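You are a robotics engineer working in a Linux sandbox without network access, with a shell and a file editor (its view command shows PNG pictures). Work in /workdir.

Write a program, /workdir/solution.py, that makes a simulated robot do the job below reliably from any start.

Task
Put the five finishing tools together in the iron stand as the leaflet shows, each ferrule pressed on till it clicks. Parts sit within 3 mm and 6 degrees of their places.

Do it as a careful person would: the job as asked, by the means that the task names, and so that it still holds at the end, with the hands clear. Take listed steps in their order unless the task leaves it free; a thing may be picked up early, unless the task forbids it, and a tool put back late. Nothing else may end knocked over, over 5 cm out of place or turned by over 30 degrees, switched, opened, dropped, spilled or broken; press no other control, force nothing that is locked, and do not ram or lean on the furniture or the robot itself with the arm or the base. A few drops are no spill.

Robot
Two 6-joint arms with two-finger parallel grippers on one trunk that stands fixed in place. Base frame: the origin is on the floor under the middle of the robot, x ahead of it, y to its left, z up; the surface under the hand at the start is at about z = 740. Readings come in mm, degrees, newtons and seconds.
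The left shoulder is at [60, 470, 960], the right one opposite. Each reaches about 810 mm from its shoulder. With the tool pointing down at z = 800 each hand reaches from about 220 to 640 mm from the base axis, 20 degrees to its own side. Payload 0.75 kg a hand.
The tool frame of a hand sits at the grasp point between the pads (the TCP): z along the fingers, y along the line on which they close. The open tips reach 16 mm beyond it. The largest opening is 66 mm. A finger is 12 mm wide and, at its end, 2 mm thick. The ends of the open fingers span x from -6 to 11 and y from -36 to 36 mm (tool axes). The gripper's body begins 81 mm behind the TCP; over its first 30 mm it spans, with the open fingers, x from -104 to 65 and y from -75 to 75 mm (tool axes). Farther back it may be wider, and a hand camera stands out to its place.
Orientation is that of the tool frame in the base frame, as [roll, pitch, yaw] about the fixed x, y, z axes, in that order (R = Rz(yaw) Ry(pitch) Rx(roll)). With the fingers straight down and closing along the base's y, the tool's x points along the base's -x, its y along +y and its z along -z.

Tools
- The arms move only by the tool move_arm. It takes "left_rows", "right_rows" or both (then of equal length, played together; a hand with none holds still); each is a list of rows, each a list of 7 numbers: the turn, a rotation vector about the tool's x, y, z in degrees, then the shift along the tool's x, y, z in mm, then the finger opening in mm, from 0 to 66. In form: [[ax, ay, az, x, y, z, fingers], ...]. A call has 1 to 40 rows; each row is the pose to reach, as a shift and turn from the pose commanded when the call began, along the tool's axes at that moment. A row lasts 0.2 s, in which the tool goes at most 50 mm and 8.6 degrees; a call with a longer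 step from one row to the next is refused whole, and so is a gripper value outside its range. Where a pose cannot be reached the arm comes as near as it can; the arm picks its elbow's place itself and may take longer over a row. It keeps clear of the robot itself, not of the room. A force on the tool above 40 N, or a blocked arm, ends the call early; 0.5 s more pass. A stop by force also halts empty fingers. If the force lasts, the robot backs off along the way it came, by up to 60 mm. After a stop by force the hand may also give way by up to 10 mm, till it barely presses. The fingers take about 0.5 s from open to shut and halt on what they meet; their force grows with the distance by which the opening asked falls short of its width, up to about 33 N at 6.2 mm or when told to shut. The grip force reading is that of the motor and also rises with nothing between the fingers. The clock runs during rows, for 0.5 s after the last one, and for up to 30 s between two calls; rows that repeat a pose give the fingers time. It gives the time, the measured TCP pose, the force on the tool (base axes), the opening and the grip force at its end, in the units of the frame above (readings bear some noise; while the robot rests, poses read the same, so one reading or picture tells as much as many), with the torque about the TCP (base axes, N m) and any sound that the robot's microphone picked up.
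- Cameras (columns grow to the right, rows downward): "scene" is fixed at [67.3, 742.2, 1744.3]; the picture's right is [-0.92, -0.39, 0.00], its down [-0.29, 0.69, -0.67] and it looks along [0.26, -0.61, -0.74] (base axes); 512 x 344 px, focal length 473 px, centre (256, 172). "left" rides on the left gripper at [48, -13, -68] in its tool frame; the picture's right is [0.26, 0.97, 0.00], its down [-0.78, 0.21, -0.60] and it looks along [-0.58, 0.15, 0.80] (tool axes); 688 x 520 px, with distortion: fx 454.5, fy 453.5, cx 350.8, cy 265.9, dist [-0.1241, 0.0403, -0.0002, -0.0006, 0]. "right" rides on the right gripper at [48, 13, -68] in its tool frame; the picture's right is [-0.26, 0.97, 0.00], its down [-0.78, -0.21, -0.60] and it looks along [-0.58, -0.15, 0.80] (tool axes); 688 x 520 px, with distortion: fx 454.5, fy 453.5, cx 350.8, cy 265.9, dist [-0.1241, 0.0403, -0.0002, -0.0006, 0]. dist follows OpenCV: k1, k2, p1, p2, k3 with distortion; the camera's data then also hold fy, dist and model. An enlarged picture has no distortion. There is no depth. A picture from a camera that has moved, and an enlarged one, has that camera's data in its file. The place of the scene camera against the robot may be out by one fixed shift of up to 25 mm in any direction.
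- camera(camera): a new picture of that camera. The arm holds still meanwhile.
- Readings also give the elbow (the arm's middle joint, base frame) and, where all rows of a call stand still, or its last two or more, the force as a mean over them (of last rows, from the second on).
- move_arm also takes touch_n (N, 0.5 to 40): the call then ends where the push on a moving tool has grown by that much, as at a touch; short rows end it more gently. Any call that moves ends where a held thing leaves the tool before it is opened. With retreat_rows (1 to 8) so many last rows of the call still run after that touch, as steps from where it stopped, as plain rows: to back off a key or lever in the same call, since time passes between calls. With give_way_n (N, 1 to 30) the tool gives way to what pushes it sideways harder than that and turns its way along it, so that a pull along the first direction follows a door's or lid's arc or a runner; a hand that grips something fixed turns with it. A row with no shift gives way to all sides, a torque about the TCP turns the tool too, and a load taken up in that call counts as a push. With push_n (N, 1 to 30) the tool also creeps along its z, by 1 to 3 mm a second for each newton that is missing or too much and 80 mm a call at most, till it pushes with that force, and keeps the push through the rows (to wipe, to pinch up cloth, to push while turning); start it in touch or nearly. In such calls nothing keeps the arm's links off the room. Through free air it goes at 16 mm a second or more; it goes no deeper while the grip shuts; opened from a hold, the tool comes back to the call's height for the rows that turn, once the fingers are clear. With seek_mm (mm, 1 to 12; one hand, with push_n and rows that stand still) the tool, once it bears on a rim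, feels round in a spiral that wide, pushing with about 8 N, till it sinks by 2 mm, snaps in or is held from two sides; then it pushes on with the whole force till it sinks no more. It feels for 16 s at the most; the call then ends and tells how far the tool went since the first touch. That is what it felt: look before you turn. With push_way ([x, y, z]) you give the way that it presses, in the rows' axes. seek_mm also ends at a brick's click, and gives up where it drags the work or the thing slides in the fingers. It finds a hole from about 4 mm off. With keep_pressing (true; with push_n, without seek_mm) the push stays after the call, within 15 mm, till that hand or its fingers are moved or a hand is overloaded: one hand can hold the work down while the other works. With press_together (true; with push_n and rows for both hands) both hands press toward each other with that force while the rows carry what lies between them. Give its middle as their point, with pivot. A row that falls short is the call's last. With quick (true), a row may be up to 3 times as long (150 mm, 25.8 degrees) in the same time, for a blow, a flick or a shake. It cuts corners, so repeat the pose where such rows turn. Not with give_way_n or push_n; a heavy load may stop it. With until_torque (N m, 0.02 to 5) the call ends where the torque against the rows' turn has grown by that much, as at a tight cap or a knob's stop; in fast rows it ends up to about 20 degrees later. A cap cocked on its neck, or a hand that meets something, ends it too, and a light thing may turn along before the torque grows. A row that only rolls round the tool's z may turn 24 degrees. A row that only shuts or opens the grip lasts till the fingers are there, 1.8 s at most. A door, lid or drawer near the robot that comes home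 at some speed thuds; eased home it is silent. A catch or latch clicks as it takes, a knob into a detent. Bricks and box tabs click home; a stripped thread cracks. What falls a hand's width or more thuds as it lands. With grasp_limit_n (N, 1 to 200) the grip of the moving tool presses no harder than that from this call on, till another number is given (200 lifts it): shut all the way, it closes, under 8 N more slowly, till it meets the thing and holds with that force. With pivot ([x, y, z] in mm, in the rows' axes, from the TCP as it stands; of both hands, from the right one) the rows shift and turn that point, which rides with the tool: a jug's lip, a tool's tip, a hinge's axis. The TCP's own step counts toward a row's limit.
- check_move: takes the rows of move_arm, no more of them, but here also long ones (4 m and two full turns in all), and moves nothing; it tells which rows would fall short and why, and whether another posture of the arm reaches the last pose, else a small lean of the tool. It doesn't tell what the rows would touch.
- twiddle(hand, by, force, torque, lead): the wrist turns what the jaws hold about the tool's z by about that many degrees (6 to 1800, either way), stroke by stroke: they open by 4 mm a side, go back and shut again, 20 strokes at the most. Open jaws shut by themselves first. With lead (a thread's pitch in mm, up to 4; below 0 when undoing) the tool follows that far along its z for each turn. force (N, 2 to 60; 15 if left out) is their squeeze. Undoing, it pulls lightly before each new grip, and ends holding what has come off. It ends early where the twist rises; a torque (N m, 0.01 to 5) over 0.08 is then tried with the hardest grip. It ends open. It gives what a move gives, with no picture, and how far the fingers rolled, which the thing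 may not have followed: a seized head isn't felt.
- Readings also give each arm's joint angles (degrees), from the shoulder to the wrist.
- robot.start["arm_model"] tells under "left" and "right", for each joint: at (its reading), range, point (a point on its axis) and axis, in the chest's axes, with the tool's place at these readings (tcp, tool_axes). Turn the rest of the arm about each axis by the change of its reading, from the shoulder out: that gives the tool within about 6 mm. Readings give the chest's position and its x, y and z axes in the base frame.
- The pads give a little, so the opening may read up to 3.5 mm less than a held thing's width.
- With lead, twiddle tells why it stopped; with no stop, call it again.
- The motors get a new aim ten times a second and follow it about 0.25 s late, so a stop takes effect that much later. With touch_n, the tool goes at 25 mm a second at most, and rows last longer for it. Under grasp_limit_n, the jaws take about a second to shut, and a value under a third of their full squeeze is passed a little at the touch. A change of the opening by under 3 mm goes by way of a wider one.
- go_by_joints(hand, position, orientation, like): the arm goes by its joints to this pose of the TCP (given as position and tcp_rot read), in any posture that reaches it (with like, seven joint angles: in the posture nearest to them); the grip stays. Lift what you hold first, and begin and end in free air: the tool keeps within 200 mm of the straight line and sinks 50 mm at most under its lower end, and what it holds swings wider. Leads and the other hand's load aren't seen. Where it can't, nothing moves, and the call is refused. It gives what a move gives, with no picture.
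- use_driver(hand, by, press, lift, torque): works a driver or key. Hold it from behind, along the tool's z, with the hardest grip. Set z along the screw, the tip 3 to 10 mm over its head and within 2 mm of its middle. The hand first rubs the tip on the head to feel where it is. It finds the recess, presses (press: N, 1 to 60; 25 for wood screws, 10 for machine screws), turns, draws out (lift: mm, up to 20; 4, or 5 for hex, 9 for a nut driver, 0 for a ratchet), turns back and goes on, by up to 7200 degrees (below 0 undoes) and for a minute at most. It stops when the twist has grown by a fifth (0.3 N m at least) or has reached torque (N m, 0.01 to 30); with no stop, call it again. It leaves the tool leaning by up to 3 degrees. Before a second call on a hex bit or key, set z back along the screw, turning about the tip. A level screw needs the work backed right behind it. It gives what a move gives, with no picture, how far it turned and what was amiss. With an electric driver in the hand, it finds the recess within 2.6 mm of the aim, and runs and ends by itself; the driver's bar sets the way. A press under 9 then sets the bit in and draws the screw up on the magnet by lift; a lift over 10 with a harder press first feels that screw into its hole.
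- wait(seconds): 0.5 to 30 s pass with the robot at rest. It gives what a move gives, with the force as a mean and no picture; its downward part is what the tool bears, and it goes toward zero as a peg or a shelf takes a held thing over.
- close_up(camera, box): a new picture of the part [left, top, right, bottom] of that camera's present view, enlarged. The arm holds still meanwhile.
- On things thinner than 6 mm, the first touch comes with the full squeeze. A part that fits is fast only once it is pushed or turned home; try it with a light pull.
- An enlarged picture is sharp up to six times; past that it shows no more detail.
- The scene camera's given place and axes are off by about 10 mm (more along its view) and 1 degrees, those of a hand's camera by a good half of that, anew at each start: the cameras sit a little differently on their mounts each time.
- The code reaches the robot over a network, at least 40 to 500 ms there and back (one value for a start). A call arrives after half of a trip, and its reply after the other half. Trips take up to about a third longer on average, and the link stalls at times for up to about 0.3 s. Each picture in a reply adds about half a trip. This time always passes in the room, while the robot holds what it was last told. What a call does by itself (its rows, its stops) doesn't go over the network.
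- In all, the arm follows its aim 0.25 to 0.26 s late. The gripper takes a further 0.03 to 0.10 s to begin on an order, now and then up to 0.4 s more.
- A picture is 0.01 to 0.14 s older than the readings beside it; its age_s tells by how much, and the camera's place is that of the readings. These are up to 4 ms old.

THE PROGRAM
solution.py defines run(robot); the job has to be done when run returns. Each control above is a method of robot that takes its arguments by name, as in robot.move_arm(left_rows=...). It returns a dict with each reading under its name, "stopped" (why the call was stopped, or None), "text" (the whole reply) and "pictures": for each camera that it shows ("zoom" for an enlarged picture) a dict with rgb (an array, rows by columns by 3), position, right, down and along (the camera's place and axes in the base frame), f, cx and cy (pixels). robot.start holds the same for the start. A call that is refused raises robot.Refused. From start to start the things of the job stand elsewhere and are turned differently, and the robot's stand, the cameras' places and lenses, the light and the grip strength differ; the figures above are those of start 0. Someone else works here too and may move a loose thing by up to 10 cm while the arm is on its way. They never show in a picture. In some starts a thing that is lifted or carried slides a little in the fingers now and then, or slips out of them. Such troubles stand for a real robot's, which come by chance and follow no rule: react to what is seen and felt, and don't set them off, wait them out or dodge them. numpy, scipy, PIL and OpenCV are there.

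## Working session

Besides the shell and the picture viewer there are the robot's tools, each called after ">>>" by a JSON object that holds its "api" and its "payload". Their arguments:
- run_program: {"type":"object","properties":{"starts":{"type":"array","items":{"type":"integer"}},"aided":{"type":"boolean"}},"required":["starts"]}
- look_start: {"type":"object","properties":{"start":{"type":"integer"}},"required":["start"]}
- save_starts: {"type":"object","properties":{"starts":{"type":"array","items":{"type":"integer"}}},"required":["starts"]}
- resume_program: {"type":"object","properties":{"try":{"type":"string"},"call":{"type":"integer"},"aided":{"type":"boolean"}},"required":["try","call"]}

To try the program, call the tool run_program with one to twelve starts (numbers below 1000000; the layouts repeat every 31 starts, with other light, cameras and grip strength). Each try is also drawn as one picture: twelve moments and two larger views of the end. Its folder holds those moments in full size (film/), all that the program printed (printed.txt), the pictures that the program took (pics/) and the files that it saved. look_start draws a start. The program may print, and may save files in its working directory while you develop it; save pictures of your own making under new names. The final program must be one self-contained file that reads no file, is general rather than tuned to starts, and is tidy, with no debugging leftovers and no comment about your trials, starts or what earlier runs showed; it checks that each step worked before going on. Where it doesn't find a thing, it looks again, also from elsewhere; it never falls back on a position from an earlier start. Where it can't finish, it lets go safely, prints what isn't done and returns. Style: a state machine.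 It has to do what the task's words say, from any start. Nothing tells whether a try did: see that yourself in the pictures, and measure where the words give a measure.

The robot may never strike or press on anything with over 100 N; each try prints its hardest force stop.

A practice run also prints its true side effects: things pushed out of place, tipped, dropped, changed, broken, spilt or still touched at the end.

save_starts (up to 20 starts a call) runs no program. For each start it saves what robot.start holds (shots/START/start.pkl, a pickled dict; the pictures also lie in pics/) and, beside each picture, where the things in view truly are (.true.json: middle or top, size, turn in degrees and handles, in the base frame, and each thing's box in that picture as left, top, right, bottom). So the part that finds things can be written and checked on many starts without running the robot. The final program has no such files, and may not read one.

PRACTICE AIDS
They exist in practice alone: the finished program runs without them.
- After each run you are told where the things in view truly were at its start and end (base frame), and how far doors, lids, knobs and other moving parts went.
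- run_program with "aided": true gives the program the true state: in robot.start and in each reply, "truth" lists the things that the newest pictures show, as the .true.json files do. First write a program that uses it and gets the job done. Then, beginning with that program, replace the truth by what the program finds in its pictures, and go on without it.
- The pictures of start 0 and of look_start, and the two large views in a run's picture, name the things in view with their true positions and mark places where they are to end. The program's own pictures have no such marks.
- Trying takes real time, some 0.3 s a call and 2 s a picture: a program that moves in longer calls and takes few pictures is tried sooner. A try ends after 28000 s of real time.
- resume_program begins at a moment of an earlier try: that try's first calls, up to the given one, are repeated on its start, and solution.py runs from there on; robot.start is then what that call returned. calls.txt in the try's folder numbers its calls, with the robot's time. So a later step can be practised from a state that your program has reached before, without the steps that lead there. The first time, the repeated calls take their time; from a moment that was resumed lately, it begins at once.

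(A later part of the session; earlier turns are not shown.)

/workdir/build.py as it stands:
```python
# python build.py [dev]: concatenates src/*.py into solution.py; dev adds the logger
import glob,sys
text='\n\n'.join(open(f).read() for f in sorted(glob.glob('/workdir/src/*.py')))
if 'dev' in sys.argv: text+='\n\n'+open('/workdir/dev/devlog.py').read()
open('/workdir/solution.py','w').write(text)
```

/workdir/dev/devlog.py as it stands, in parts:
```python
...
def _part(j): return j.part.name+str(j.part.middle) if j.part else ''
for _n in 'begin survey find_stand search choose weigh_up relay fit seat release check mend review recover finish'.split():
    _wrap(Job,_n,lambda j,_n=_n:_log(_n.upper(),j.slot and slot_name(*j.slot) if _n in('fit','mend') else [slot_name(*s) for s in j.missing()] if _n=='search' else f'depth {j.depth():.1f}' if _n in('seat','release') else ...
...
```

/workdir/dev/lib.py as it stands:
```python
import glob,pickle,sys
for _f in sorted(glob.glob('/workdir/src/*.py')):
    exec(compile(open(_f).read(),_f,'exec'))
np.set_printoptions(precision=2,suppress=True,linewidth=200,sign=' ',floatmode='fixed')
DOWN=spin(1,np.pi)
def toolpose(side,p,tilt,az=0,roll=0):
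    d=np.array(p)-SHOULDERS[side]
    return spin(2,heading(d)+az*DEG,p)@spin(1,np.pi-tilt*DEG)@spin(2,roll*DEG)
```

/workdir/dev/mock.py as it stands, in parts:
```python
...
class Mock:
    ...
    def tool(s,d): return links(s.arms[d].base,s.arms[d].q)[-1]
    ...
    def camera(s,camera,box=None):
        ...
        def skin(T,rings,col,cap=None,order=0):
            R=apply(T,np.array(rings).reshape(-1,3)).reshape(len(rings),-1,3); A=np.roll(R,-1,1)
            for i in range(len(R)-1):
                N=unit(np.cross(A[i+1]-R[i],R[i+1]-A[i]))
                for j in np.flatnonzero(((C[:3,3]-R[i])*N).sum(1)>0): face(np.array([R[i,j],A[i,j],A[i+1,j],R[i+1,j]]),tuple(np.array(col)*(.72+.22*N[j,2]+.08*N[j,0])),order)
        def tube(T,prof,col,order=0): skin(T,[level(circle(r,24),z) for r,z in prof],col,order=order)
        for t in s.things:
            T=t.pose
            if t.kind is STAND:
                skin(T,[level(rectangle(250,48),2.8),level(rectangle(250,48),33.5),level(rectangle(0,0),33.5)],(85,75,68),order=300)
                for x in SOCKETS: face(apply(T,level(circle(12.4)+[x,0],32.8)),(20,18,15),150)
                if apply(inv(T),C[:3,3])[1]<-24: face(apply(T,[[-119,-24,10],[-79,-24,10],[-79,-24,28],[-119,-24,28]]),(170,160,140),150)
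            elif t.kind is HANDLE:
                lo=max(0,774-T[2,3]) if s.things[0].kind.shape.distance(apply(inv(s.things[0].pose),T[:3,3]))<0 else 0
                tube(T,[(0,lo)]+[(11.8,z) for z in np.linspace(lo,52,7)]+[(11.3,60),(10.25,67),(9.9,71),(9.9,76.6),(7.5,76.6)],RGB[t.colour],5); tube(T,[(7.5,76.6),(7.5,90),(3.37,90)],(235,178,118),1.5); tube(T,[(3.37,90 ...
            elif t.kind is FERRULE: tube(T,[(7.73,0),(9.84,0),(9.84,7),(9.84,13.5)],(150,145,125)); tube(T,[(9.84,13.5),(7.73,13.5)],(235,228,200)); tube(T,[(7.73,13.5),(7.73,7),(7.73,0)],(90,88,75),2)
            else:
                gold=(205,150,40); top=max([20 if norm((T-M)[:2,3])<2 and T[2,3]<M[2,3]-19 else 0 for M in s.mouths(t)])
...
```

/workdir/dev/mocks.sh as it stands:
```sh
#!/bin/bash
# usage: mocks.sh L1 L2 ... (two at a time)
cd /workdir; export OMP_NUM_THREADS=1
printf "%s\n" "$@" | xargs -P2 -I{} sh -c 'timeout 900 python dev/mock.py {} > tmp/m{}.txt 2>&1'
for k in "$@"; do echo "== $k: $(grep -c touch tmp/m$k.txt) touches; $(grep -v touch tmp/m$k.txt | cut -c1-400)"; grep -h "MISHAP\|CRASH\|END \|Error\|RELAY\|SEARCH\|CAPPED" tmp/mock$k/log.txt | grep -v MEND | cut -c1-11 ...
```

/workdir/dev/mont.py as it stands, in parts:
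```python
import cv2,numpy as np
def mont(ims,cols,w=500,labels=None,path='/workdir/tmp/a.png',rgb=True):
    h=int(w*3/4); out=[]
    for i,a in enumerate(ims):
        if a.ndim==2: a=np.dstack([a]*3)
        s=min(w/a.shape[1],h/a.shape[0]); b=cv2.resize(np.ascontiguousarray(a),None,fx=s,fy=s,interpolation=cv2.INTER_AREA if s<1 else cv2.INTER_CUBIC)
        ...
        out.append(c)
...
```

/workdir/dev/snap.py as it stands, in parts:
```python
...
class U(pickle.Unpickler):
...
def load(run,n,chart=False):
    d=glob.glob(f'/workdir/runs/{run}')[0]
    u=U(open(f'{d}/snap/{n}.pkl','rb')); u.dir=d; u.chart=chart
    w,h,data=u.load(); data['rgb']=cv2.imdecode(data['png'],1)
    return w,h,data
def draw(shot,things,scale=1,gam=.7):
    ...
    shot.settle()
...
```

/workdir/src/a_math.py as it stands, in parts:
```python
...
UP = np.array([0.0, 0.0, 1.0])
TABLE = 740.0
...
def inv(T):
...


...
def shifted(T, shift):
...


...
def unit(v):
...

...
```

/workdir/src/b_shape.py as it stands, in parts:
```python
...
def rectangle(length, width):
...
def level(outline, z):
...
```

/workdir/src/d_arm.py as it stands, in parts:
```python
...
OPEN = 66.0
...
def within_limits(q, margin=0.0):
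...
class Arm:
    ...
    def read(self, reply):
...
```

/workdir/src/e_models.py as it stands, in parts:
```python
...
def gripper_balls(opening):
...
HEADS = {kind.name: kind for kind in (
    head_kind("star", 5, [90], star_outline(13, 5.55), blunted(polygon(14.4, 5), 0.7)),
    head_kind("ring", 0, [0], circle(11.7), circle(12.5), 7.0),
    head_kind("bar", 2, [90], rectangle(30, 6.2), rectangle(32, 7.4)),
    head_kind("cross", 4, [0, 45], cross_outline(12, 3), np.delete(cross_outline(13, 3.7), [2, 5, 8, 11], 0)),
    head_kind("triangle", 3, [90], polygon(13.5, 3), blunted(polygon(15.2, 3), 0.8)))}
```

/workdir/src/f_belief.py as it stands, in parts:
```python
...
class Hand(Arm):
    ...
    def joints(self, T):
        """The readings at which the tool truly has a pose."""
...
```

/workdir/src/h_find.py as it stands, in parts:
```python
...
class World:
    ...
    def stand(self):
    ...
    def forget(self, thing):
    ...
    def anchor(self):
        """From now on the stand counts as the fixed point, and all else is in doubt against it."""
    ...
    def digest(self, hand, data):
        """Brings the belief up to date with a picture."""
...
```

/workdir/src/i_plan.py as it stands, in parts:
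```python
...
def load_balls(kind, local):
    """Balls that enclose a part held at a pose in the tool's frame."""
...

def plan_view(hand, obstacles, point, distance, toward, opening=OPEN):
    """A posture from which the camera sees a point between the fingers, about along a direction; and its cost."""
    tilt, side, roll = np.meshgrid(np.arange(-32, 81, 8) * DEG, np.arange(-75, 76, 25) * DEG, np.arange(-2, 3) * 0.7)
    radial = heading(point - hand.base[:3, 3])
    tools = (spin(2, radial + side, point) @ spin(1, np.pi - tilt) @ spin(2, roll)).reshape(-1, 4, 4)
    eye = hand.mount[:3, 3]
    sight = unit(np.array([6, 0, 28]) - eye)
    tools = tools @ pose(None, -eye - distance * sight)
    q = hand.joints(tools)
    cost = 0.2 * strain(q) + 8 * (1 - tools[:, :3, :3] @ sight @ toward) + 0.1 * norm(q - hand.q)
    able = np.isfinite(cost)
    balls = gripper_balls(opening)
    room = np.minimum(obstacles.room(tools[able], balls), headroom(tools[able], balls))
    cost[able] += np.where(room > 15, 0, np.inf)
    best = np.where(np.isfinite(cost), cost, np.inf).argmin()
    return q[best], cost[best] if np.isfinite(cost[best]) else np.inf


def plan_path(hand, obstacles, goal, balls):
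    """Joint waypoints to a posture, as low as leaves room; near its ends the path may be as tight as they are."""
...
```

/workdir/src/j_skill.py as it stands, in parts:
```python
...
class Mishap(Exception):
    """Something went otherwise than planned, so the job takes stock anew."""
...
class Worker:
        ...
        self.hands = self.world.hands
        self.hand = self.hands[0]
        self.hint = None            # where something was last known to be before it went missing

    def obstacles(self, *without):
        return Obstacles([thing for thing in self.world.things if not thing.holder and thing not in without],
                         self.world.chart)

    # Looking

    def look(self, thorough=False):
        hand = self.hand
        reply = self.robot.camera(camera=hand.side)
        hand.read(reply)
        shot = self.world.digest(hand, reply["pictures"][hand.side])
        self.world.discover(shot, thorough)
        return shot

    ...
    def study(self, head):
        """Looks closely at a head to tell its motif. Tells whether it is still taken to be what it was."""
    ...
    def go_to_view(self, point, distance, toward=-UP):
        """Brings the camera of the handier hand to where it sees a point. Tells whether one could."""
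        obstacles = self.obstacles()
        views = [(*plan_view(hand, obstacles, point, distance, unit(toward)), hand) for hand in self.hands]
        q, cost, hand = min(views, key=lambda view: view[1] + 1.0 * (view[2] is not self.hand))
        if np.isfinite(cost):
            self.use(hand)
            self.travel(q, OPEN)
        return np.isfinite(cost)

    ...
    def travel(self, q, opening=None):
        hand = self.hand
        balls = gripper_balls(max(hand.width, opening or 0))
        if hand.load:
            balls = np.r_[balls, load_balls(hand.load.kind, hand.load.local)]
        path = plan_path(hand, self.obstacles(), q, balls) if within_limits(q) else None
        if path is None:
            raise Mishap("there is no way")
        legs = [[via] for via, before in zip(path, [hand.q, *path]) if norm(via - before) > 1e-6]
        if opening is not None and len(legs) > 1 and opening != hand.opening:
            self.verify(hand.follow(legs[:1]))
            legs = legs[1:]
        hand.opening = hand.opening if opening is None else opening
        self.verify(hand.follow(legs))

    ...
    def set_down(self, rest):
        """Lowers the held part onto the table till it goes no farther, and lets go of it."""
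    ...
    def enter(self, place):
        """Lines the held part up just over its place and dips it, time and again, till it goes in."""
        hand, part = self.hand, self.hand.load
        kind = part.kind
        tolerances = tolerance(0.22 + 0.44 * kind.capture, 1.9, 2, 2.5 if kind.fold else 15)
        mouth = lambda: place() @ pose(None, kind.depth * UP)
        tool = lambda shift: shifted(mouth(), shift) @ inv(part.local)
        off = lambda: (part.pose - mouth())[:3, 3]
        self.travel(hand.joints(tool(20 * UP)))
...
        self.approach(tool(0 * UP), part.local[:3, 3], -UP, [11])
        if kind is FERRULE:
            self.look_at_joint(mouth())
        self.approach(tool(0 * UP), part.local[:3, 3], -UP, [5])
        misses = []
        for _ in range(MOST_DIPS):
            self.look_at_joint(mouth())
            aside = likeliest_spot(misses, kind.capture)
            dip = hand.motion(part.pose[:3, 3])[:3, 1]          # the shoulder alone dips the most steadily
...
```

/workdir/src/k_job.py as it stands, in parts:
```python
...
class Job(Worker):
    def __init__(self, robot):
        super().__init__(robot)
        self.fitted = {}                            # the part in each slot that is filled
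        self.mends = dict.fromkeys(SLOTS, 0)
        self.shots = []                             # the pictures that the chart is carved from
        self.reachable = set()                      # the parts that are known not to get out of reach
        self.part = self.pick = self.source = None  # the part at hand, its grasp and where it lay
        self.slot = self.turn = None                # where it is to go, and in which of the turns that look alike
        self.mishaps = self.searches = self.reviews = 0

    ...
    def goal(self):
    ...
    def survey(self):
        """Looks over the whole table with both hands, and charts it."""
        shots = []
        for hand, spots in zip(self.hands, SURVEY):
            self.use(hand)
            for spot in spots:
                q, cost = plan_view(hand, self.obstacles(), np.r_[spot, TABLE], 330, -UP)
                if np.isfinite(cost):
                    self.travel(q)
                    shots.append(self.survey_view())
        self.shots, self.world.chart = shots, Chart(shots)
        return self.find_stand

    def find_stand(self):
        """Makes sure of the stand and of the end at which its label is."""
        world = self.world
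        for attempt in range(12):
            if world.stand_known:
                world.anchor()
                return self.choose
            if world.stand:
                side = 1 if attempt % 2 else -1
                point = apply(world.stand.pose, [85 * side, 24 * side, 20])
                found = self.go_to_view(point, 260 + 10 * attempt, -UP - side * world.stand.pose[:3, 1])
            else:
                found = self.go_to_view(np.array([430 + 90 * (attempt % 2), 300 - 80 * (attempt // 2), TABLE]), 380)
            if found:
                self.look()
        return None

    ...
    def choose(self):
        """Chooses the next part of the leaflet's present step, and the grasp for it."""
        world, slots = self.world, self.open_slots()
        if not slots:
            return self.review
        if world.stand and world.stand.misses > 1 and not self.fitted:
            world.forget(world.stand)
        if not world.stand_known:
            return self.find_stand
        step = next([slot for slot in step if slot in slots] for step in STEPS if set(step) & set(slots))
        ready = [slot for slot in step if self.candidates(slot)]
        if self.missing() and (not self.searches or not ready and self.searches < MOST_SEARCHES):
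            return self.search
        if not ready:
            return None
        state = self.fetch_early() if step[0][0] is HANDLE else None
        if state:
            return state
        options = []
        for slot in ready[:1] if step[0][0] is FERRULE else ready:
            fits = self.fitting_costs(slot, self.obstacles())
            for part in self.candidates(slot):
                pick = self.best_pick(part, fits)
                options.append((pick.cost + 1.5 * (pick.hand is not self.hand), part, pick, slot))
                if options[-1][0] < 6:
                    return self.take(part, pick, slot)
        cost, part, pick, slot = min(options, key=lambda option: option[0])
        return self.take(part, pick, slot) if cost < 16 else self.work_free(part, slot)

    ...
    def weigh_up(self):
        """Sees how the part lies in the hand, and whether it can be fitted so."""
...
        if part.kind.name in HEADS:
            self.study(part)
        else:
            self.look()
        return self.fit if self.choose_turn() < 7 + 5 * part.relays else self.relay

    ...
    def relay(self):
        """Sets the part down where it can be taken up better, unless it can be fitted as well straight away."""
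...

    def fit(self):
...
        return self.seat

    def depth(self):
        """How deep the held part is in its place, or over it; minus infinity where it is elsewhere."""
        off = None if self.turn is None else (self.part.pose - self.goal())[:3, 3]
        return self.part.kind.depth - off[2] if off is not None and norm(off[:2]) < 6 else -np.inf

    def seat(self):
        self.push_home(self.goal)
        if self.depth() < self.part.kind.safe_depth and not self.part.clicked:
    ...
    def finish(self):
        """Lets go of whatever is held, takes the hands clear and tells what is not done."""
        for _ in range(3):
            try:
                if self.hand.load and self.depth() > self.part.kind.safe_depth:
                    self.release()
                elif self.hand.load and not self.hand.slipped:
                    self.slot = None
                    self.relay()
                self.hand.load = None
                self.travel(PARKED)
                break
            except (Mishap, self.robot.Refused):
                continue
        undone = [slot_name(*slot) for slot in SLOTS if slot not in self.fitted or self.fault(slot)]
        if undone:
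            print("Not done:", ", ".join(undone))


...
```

```bash
cd /workdir && python - <<'EOF'
def sub(path, old, new):
    s=open(path).read(); assert s.count(old)==1,(path,old,s.count(old))
    open(path,'w').write(s.replace(old,new))
p='src/k_job.py'
sub(p,'''        if world.stand and world.stand.misses > 1 and not self.fitted:
            world.forget(world.stand)
''','')
sub(p,'''                world.anchor()
                return self.choose
''','''                world.anchor()
                return self.weigh_up if self.hand.load else self.choose
''')
sub(p,'''        part = self.part
        if part.kind.name in HEADS:
            self.study(part)
''','''        part = self.part
        if not self.world.stand_known:
            return self.find_stand
        if part.kind.name in HEADS:
            self.study(part)
''')
sub(p,'''    def fit(self):
        self.enter(self.goal)
        return self.seat
''','''    def fit(self):
        """Carries the part over its place and enters it. While the stand is empty, it may have been moved."""
        part, world = self.part, self.world
        self.travel(self.hand.joints(shifted(self.goal(), (part.kind.depth + 20) * UP) @ inv(part.local)))
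        if not (self.look().fits.get(world.stand) or self.fitted or self.stand_doubts > 1):
            self.stand_doubts, self.turn = self.stand_doubts + 1, None
            world.forget(world.stand)
            return self.find_stand
        self.enter(self.goal)
        return self.seat
''')
sub(p,'self.mishaps = self.searches = self.reviews = 0','self.mishaps = self.searches = self.reviews = self.stand_doubts = 0')
sub(p,'''                    self.slot = None
                    self.relay()
''','''                    self.set_down(self.source)
''')
sub(p,"plan_view(hand, self.obstacles(), np.r_[spot, TABLE], 330, -UP)","plan_view(hand, self.obstacles(), self.balls(OPEN), np.r_[spot, TABLE], 330, -UP)")
p='src/j_skill.py'
sub(p,'''        self.travel(hand.joints(tool(20 * UP)))
        if not any(fit and not (thing.loose or thing.holder) for thing, fit in self.look().fits.items()):
            self.world.stand.misses += 1
            raise Mishap("the stand is not to be seen")
''','')
sub(p,'''        obstacles = self.obstacles()
        views = [(*plan_view(hand, obstacles, point, distance, unit(toward)), hand) for hand in self.hands]
''','''        hands, opening = ([self.hand], None) if self.hand.load else (self.hands, OPEN)
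        obstacles, balls = self.obstacles(), self.balls(opening)
        views = [(*plan_view(hand, obstacles, balls, point, distance, unit(toward)), hand) for hand in hands]
''')
sub(p,'''            self.travel(q, OPEN)
        return np.isfinite(cost)''','''            self.travel(q, opening)
        return np.isfinite(cost)''')
sub(p,'''        balls = gripper_balls(max(hand.width, opening or 0))
        if hand.load:
            balls = np.r_[balls, load_balls(hand.load.kind, hand.load.local)]
        path = plan_path(hand, self.obstacles(), q, balls) if within_limits(q) else None
''','''        path = plan_path(hand, self.obstacles(), q, self.balls(opening)) if within_limits(q) else None
''')
sub(p,'''    # Looking
''','''    def balls(self, opening=None):
        """The balls that enclose the gripper, as it is and as it is to open, and its load."""
        balls, load = gripper_balls(max(self.hand.width, opening or 0)), self.hand.load
        return np.r_[balls, load_balls(load.kind, load.local)] if load else balls

    # Looking
''')
p='src/i_plan.py'
sub(p,"def plan_view(hand, obstacles, point, distance, toward, opening=OPEN):","def plan_view(hand, obstacles, balls, point, distance, toward):")
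sub(p,'''    balls = gripper_balls(opening)
    room = np.minimum(obstacles.room(tools[able], balls)''','''    room = np.minimum(obstacles.room(tools[able], balls)''')
sub('dev/mocks.sh','| cut -c1-110; done','| cut -c1-110 | head -14; done')
EOF
python build.py dev; dev/mocks.sh 11 4
```

```text
== 11: 0 touches; Not done: the red tool's handle, the yellow tool's handle, the green tool's handle, the blue tool's handle, the white tool's handle, the red tool's ferrule, the yellow tool's ferrule, the green tool's ferrule, the blue tool's ferrule, the white tool's ferrule, the red tool's star, the yellow tool's ring, the green tool's bar, the blue tool's cross, the white tool's triangle
11 calls 101 red[-85, -74, 0] star[-110, 424, 3] yellow[124, 89, 0] ring[-39, 371, 2] green[-14, 62, 0] bar[95, 273, 6] blue[145, -122, 0] cross[50, 433, 3] white[71, -123, 0] triangle[-19, 183, 6] ferrule[-85, 66, 0] ferrule[-44, 105, 0] ferrule[17, -65, 0] ferrule[-96, 128, 0] ferrule[3, 114, 0]
[101 t101 c30] END real 1 min, rss 223 MB
== 4: 0 touches; Not done: the red tool's handle, the yellow tool's handle, the green tool's handle, the blue tool's handle, the white tool's handle, the red tool's ferrule, the yellow tool's ferrule, the green tool's ferrule, the blue tool's ferrule, the white tool's ferrule, the red tool's star, the yellow tool's ring, the green tool's bar, the blue tool's cross, the white tool's triangle
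4 calls 110 red[-229, -179, 0] star[10, -132, 3] yellow[-291, 52, 0] ring[124, 13, 2] green[-130, -61, 0] bar[297, -113, 6] blue[-228, -119, 0] cross[-52, -130, 3] white[-255, 141, 0] triangle[258, -196, 6] ferrule[-191, 4, 0] ferrule[134, -246, 0] ferrule[9, 72, 0] ferrule[-37, -196, 0] ferrule[-103, -153, 0]
[41 t41 c14] SEARCH ["the yellow tool's handle"]
[110 t110 c33] END real 1 min, rss 235 MB
```

```bash
cd /workdir && awk '/FIT the/{f=1} f' tmp/mock11/log.txt | cut -c1-150 | head -30; cat > /tmp/v.py <<'EOF'
import sys; sys.path.insert(0,'/workdir/dev')
import snap,glob
from snap import *
def load2(d,n):
    u=U(open(f'{d}/snap/{n}.pkl','rb')); u.dir=d; u.chart=False
    w,h,data=u.load(); data['rgb']=cv2.imdecode(data['png'],1); return w,h,data
ims=[]
for n in sys.argv[2:]:
    w,h,d=load2(sys.argv[1],n); sh=w.digest(h,d); ims.append(draw(sh,w.things+[sh.fingers]))
mont(ims,2,500,sys.argv[2:])
EOF
sed -i "s#d=glob.glob(f'/workdir/runs/{run}')\[0\]#d=(glob.glob(f'/workdir/runs/{run}')+glob.glob(f'/workdir/tmp/{run}'))[0]#" dev/snap.py
```

```text
[63 t63 c21] FIT the red tool's handle
[65 t65 c21]  pic30 wide l red*:0.94/0.2
[65 t65 c21]   forget stand [512.7 240.9 757.7]
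[65 t65 c21] FIND_STAND 
[67 t67 c22]  pic31 wide l red*:0.94/0.2 gree:0.94/0.0 blue:0.79/0.0 yell:0.94/0.0 tria:0.80/0.0 ferr:0.66/0.0
[69 t69 c22]  pic32 wide l red*:0.95/0.3 whit:0.82/0.0 gree:0.94/0.0 blue:0.93/0.0 ferr:0.61/0.0 ferr:0.68/0.0 ferr:0.60/0.0 ferr:0.62/0.0
[71 t71 c23]  pic33 wide l red*:0.94/0.3 whit:0.95/0.0 blue:0.94/0.0 yell:0.93/0.0 tria:0.81/0.0 bar:0.80/0.1
[73 t73 c24]  pic34 wide l red*:0.95/0.3 whit:0.90/0.0 gree:0.88/0.0 blue:0.93/0.0 tria:0.86/0.0 ferr:0.57/0.0 ferr:0.66/0.0 ferr:0.62/0.0
[75 t75 c25]  pic35 wide l red*:0.94/0.1 whit:0.95/0.0 blue:0.99/0.0 bar:0.77/0.1 cros:0.76/0.1 ferr:0.55/0.0
[77 t77 c25]  pic36 wide l red*:0.94/0.2 whit:0.98/0.0 tria:0.76/0.0 bar:0.86/0.0 cros:0.81/0.0 ferr:0.57/0.0
[79 t79 c26]  pic37 wide l red*:0.94/0.4 gree:0.92/0.0 yell:0.94/0.0 bar:0.79/0.0 ferr:0.81/0.0
[81 t81 c27]  pic38 wide l red*:0.95/0.3 gree:0.94/0.0 bar:0.82/0.0 cros:0.76/0.1 ferr:0.57/0.0 ferr:0.68/0.0 ferr:0.60/0.0
[83 t83 c28]  pic39 wide l red*:0.94/0.3 gree:0.98/0.0 tria:0.88/0.0 ferr:0.65/0.0 ferr:0.66/0.0 ferr:0.72/0.0 ferr:0.67/0.0
[85 t85 c28]  pic40 wide l red*:0.95/0.1 gree:0.93/0.0 tria:0.95/0.0 bar:0.91/0.0 star:0.69/0.1 cros:0.77/0.0 ring:0.92/0.1 ferr:0.60/0.0 ferr:0.64/0.
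[87 t87 c29]  pic41 wide l red*:0.95/0.2 tria:0.89/0.0 bar:0.86/0.0 star:0.79/0.1 cros:0.67/0.0 ferr:0.70/0.0 ferr:0.70/0.0
[89 t89 c30]  pic42 wide l red*:0.94/0.1 tria:0.88/0.0 bar:0.91/0.0 star:0.74/0.0 cros:0.82/0.0 ferr:0.76/0.0
[89 t89 c30] FINISH 
[89 t89 c30]   set down [600.7 308.0 740.0]
[91 t91 c30]  pic43 wide l red*:0.94/0.3
[94 t94 c30]   press 4.7 went 2.4 [-0.5  0.1 -0.8 -0.3  0.2  0.2] F [0.0 0.0 0.0]
[95 t95 c30]   press 2.3 went -0.5 [-3.4  1.1 -1.3 -0.2  0.6  0.1] F [0.0 0.0 0.0]
[101 t101 c30] END real 1 min, rss 223 MB
```

```bash
cd /workdir && python dev/snap.py mock11 30 31 32 33
```

```text
(no output)
```

View /workdir/tmp/a.png

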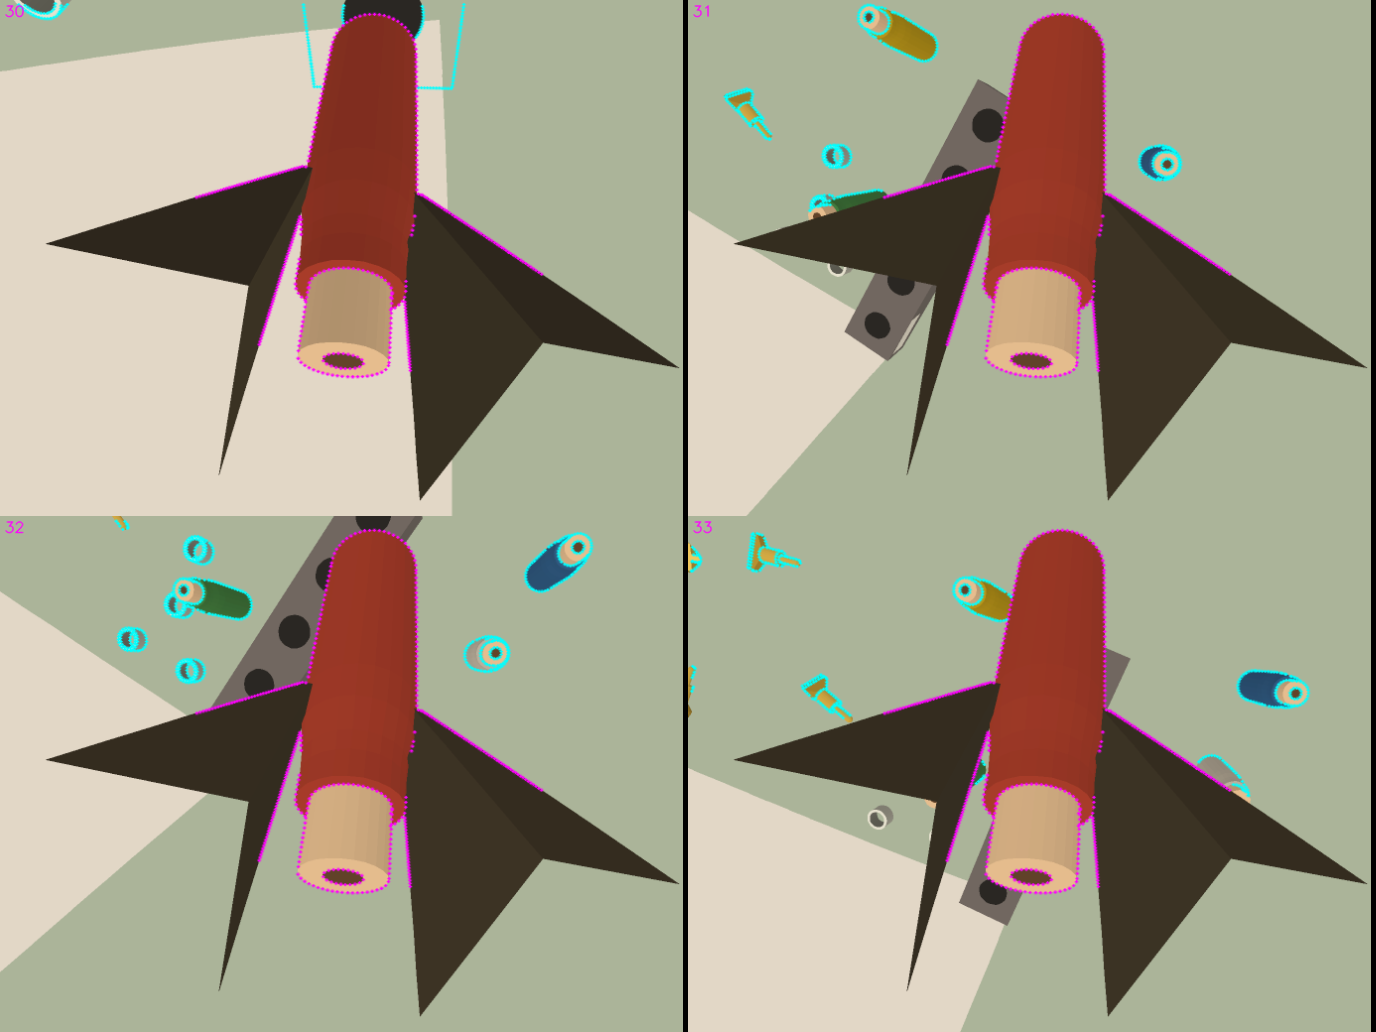

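```bash
cd /workdir && python - <<'EOF'
def sub(path, old, new):
    s=open(path).read(); assert s.count(old)==1,(path,old,s.count(old))
    open(path,'w').write(s.replace(old,new))
p='src/k_job.py'
sub(p,'''                return self.weigh_up if self.hand.load else self.choose
''','''                return self.choose
''')
sub(p,'''        if not self.world.stand_known:
            return self.find_stand
        if part.kind.name in HEADS:''','''        if part.kind.name in HEADS:''')
sub(p,'''        """Carries the part over its place and enters it. While the stand is empty, it may have been moved."""
        part, world = self.part, self.world
        self.travel(self.hand.joints(shifted(self.goal(), (part.kind.depth + 20) * UP) @ inv(part.local)))
        if not (self.look().fits.get(world.stand) or self.fitted or self.stand_doubts > 1):
            self.stand_doubts, self.turn = self.stand_doubts + 1, None
            world.forget(world.stand)
            return self.find_stand
        self.enter(self.goal)
        return self.seat
''','''        """Carries the part over its place and enters it."""
        part = self.part
        self.travel(self.hand.joints(shifted(self.goal(), (part.kind.depth + 20) * UP) @ inv(part.local)))
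        if not (self.look().fits.get(self.world.stand) or self.fitted or self.stand_doubts > 1):
            return self.doubt_stand
        self.enter(self.goal)
        return self.seat

    def doubt_stand(self):
        """Puts the part back, and looks whether the empty stand is still where it was."""
        stand = self.world.stand
        self.stand_doubts, self.turn = self.stand_doubts + 1, None
        self.set_down(self.source)
        if self.go_to_view(stand.middle, 330) and not self.look().fits.get(stand):
            self.world.forget(stand)
        return self.choose
''')
sub(p,"plan_view(hand, self.obstacles(), self.balls(OPEN), np.r_[spot, TABLE], 330, -UP)","plan_view(hand, self.obstacles(), np.r_[spot, TABLE], 330, -UP)")
p='src/j_skill.py'
sub(p,'''        hands, opening = ([self.hand], None) if self.hand.load else (self.hands, OPEN)
        obstacles, balls = self.obstacles(), self.balls(opening)
        views = [(*plan_view(hand, obstacles, balls, point, distance, unit(toward)), hand) for hand in hands]
''','''        obstacles = self.obstacles()
        views = [(*plan_view(hand, obstacles, point, distance, unit(toward)), hand) for hand in self.hands]
''')
sub(p,'''            self.travel(q, opening)
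        return np.isfinite(cost)''','''            self.travel(q, OPEN)
        return np.isfinite(cost)''')
sub(p,'''        path = plan_path(hand, self.obstacles(), q, self.balls(opening)) if within_limits(q) else None
''','''        balls = gripper_balls(max(hand.width, opening or 0))
        if hand.load:
            balls = np.r_[balls, load_balls(hand.load.kind, hand.load.local)]
        path = plan_path(hand, self.obstacles(), q, balls) if within_limits(q) else None
''')
sub(p,'''    def balls(self, opening=None):
        """The balls that enclose the gripper, as it is and as it is to open, and its load."""
        balls, load = gripper_balls(max(self.hand.width, opening or 0)), self.hand.load
        return np.r_[balls, load_balls(load.kind, load.local)] if load else balls

''','')
p='src/i_plan.py'
sub(p,"def plan_view(hand, obstacles, balls, point, distance, toward):","def plan_view(hand, obstacles, point, distance, toward):")
sub(p,'''    room = np.minimum(obstacles.room(tools[able], balls)''','''    balls = gripper_balls(OPEN)
    room = np.minimum(obstacles.room(tools[able], balls)''')
sub('dev/devlog.py',"relay fit seat","relay fit doubt_stand seat")
sub('dev/mock.py',"skin(T,[level(rectangle(250,48),2.8),level(rectangle(250,48),33.5),level(rectangle(0,0),33.5)],(85,75,68),order=300)","O=np.concatenate([np.linspace(a,b,8,endpoint=False) for a,b in zip(rectangle(250,48),np.roll(rectangle(250,48),-1,0))]); skin(T,[level(O,2.8),level(O,33.5),level(O*[.9,0],33.5)],(85,75,68),order=300)")
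EOF
python build.py dev; dev/mocks.sh 11 4; grep -c DOUBT tmp/mock11/log.txt tmp/mock4/log.txt
```

```text
== 11: 0 touches; 11 calls 868 red[-100, 0, 10] star[-100, 0, 80] yellow[-50, 0, 10] ring[-50, 0, 80] green[0, 0, 10] bar[0, 0, 80] blue[50, 0, 10] cross[50, 0, 80] white[100, 0, 10] triangle[100, 0, 80] ferrule[100, 0, 87] ferrule[-100, 0, 87] ferrule[0, 0, 87] ferrule[-50, 0, 87] ferrule[50, 0, 87]
[556 t556 c60] RELAY 
[635 t635 c68] RELAY 
[763 t763 c80] RELAY 
[868 t868 c93] END real 2 min, rss 224 MB
== 4: 47 touches; 4 calls 844 red[-100, 0, 10] star[-100, 0, 80] yellow[-50, 0, 10] ring[-50, 0, 80] green[0, 0, 10] bar[0, 0, 80] blue[50, 0, 10] cross[50, 0, 80] white[100, 0, 10] triangle[100, 0, 80] ferrule[-50, 0, 87] ferrule[100, 0, 87] ferrule[-100, 0, 87] ferrule[0, 0, 87] ferrule[50, 0, 87]
[41 t41 c15] SEARCH ["the yellow tool's handle"]
[543 t543 c64] RELAY 
[559 t559 c66] MISHAP grip the part has moved
[621 t621 c73] RELAY 
[844 t844 c97] END real 2 min, rss 235 MB
tmp/mock11/log.txt:0
tmp/mock4/log.txt:0
```

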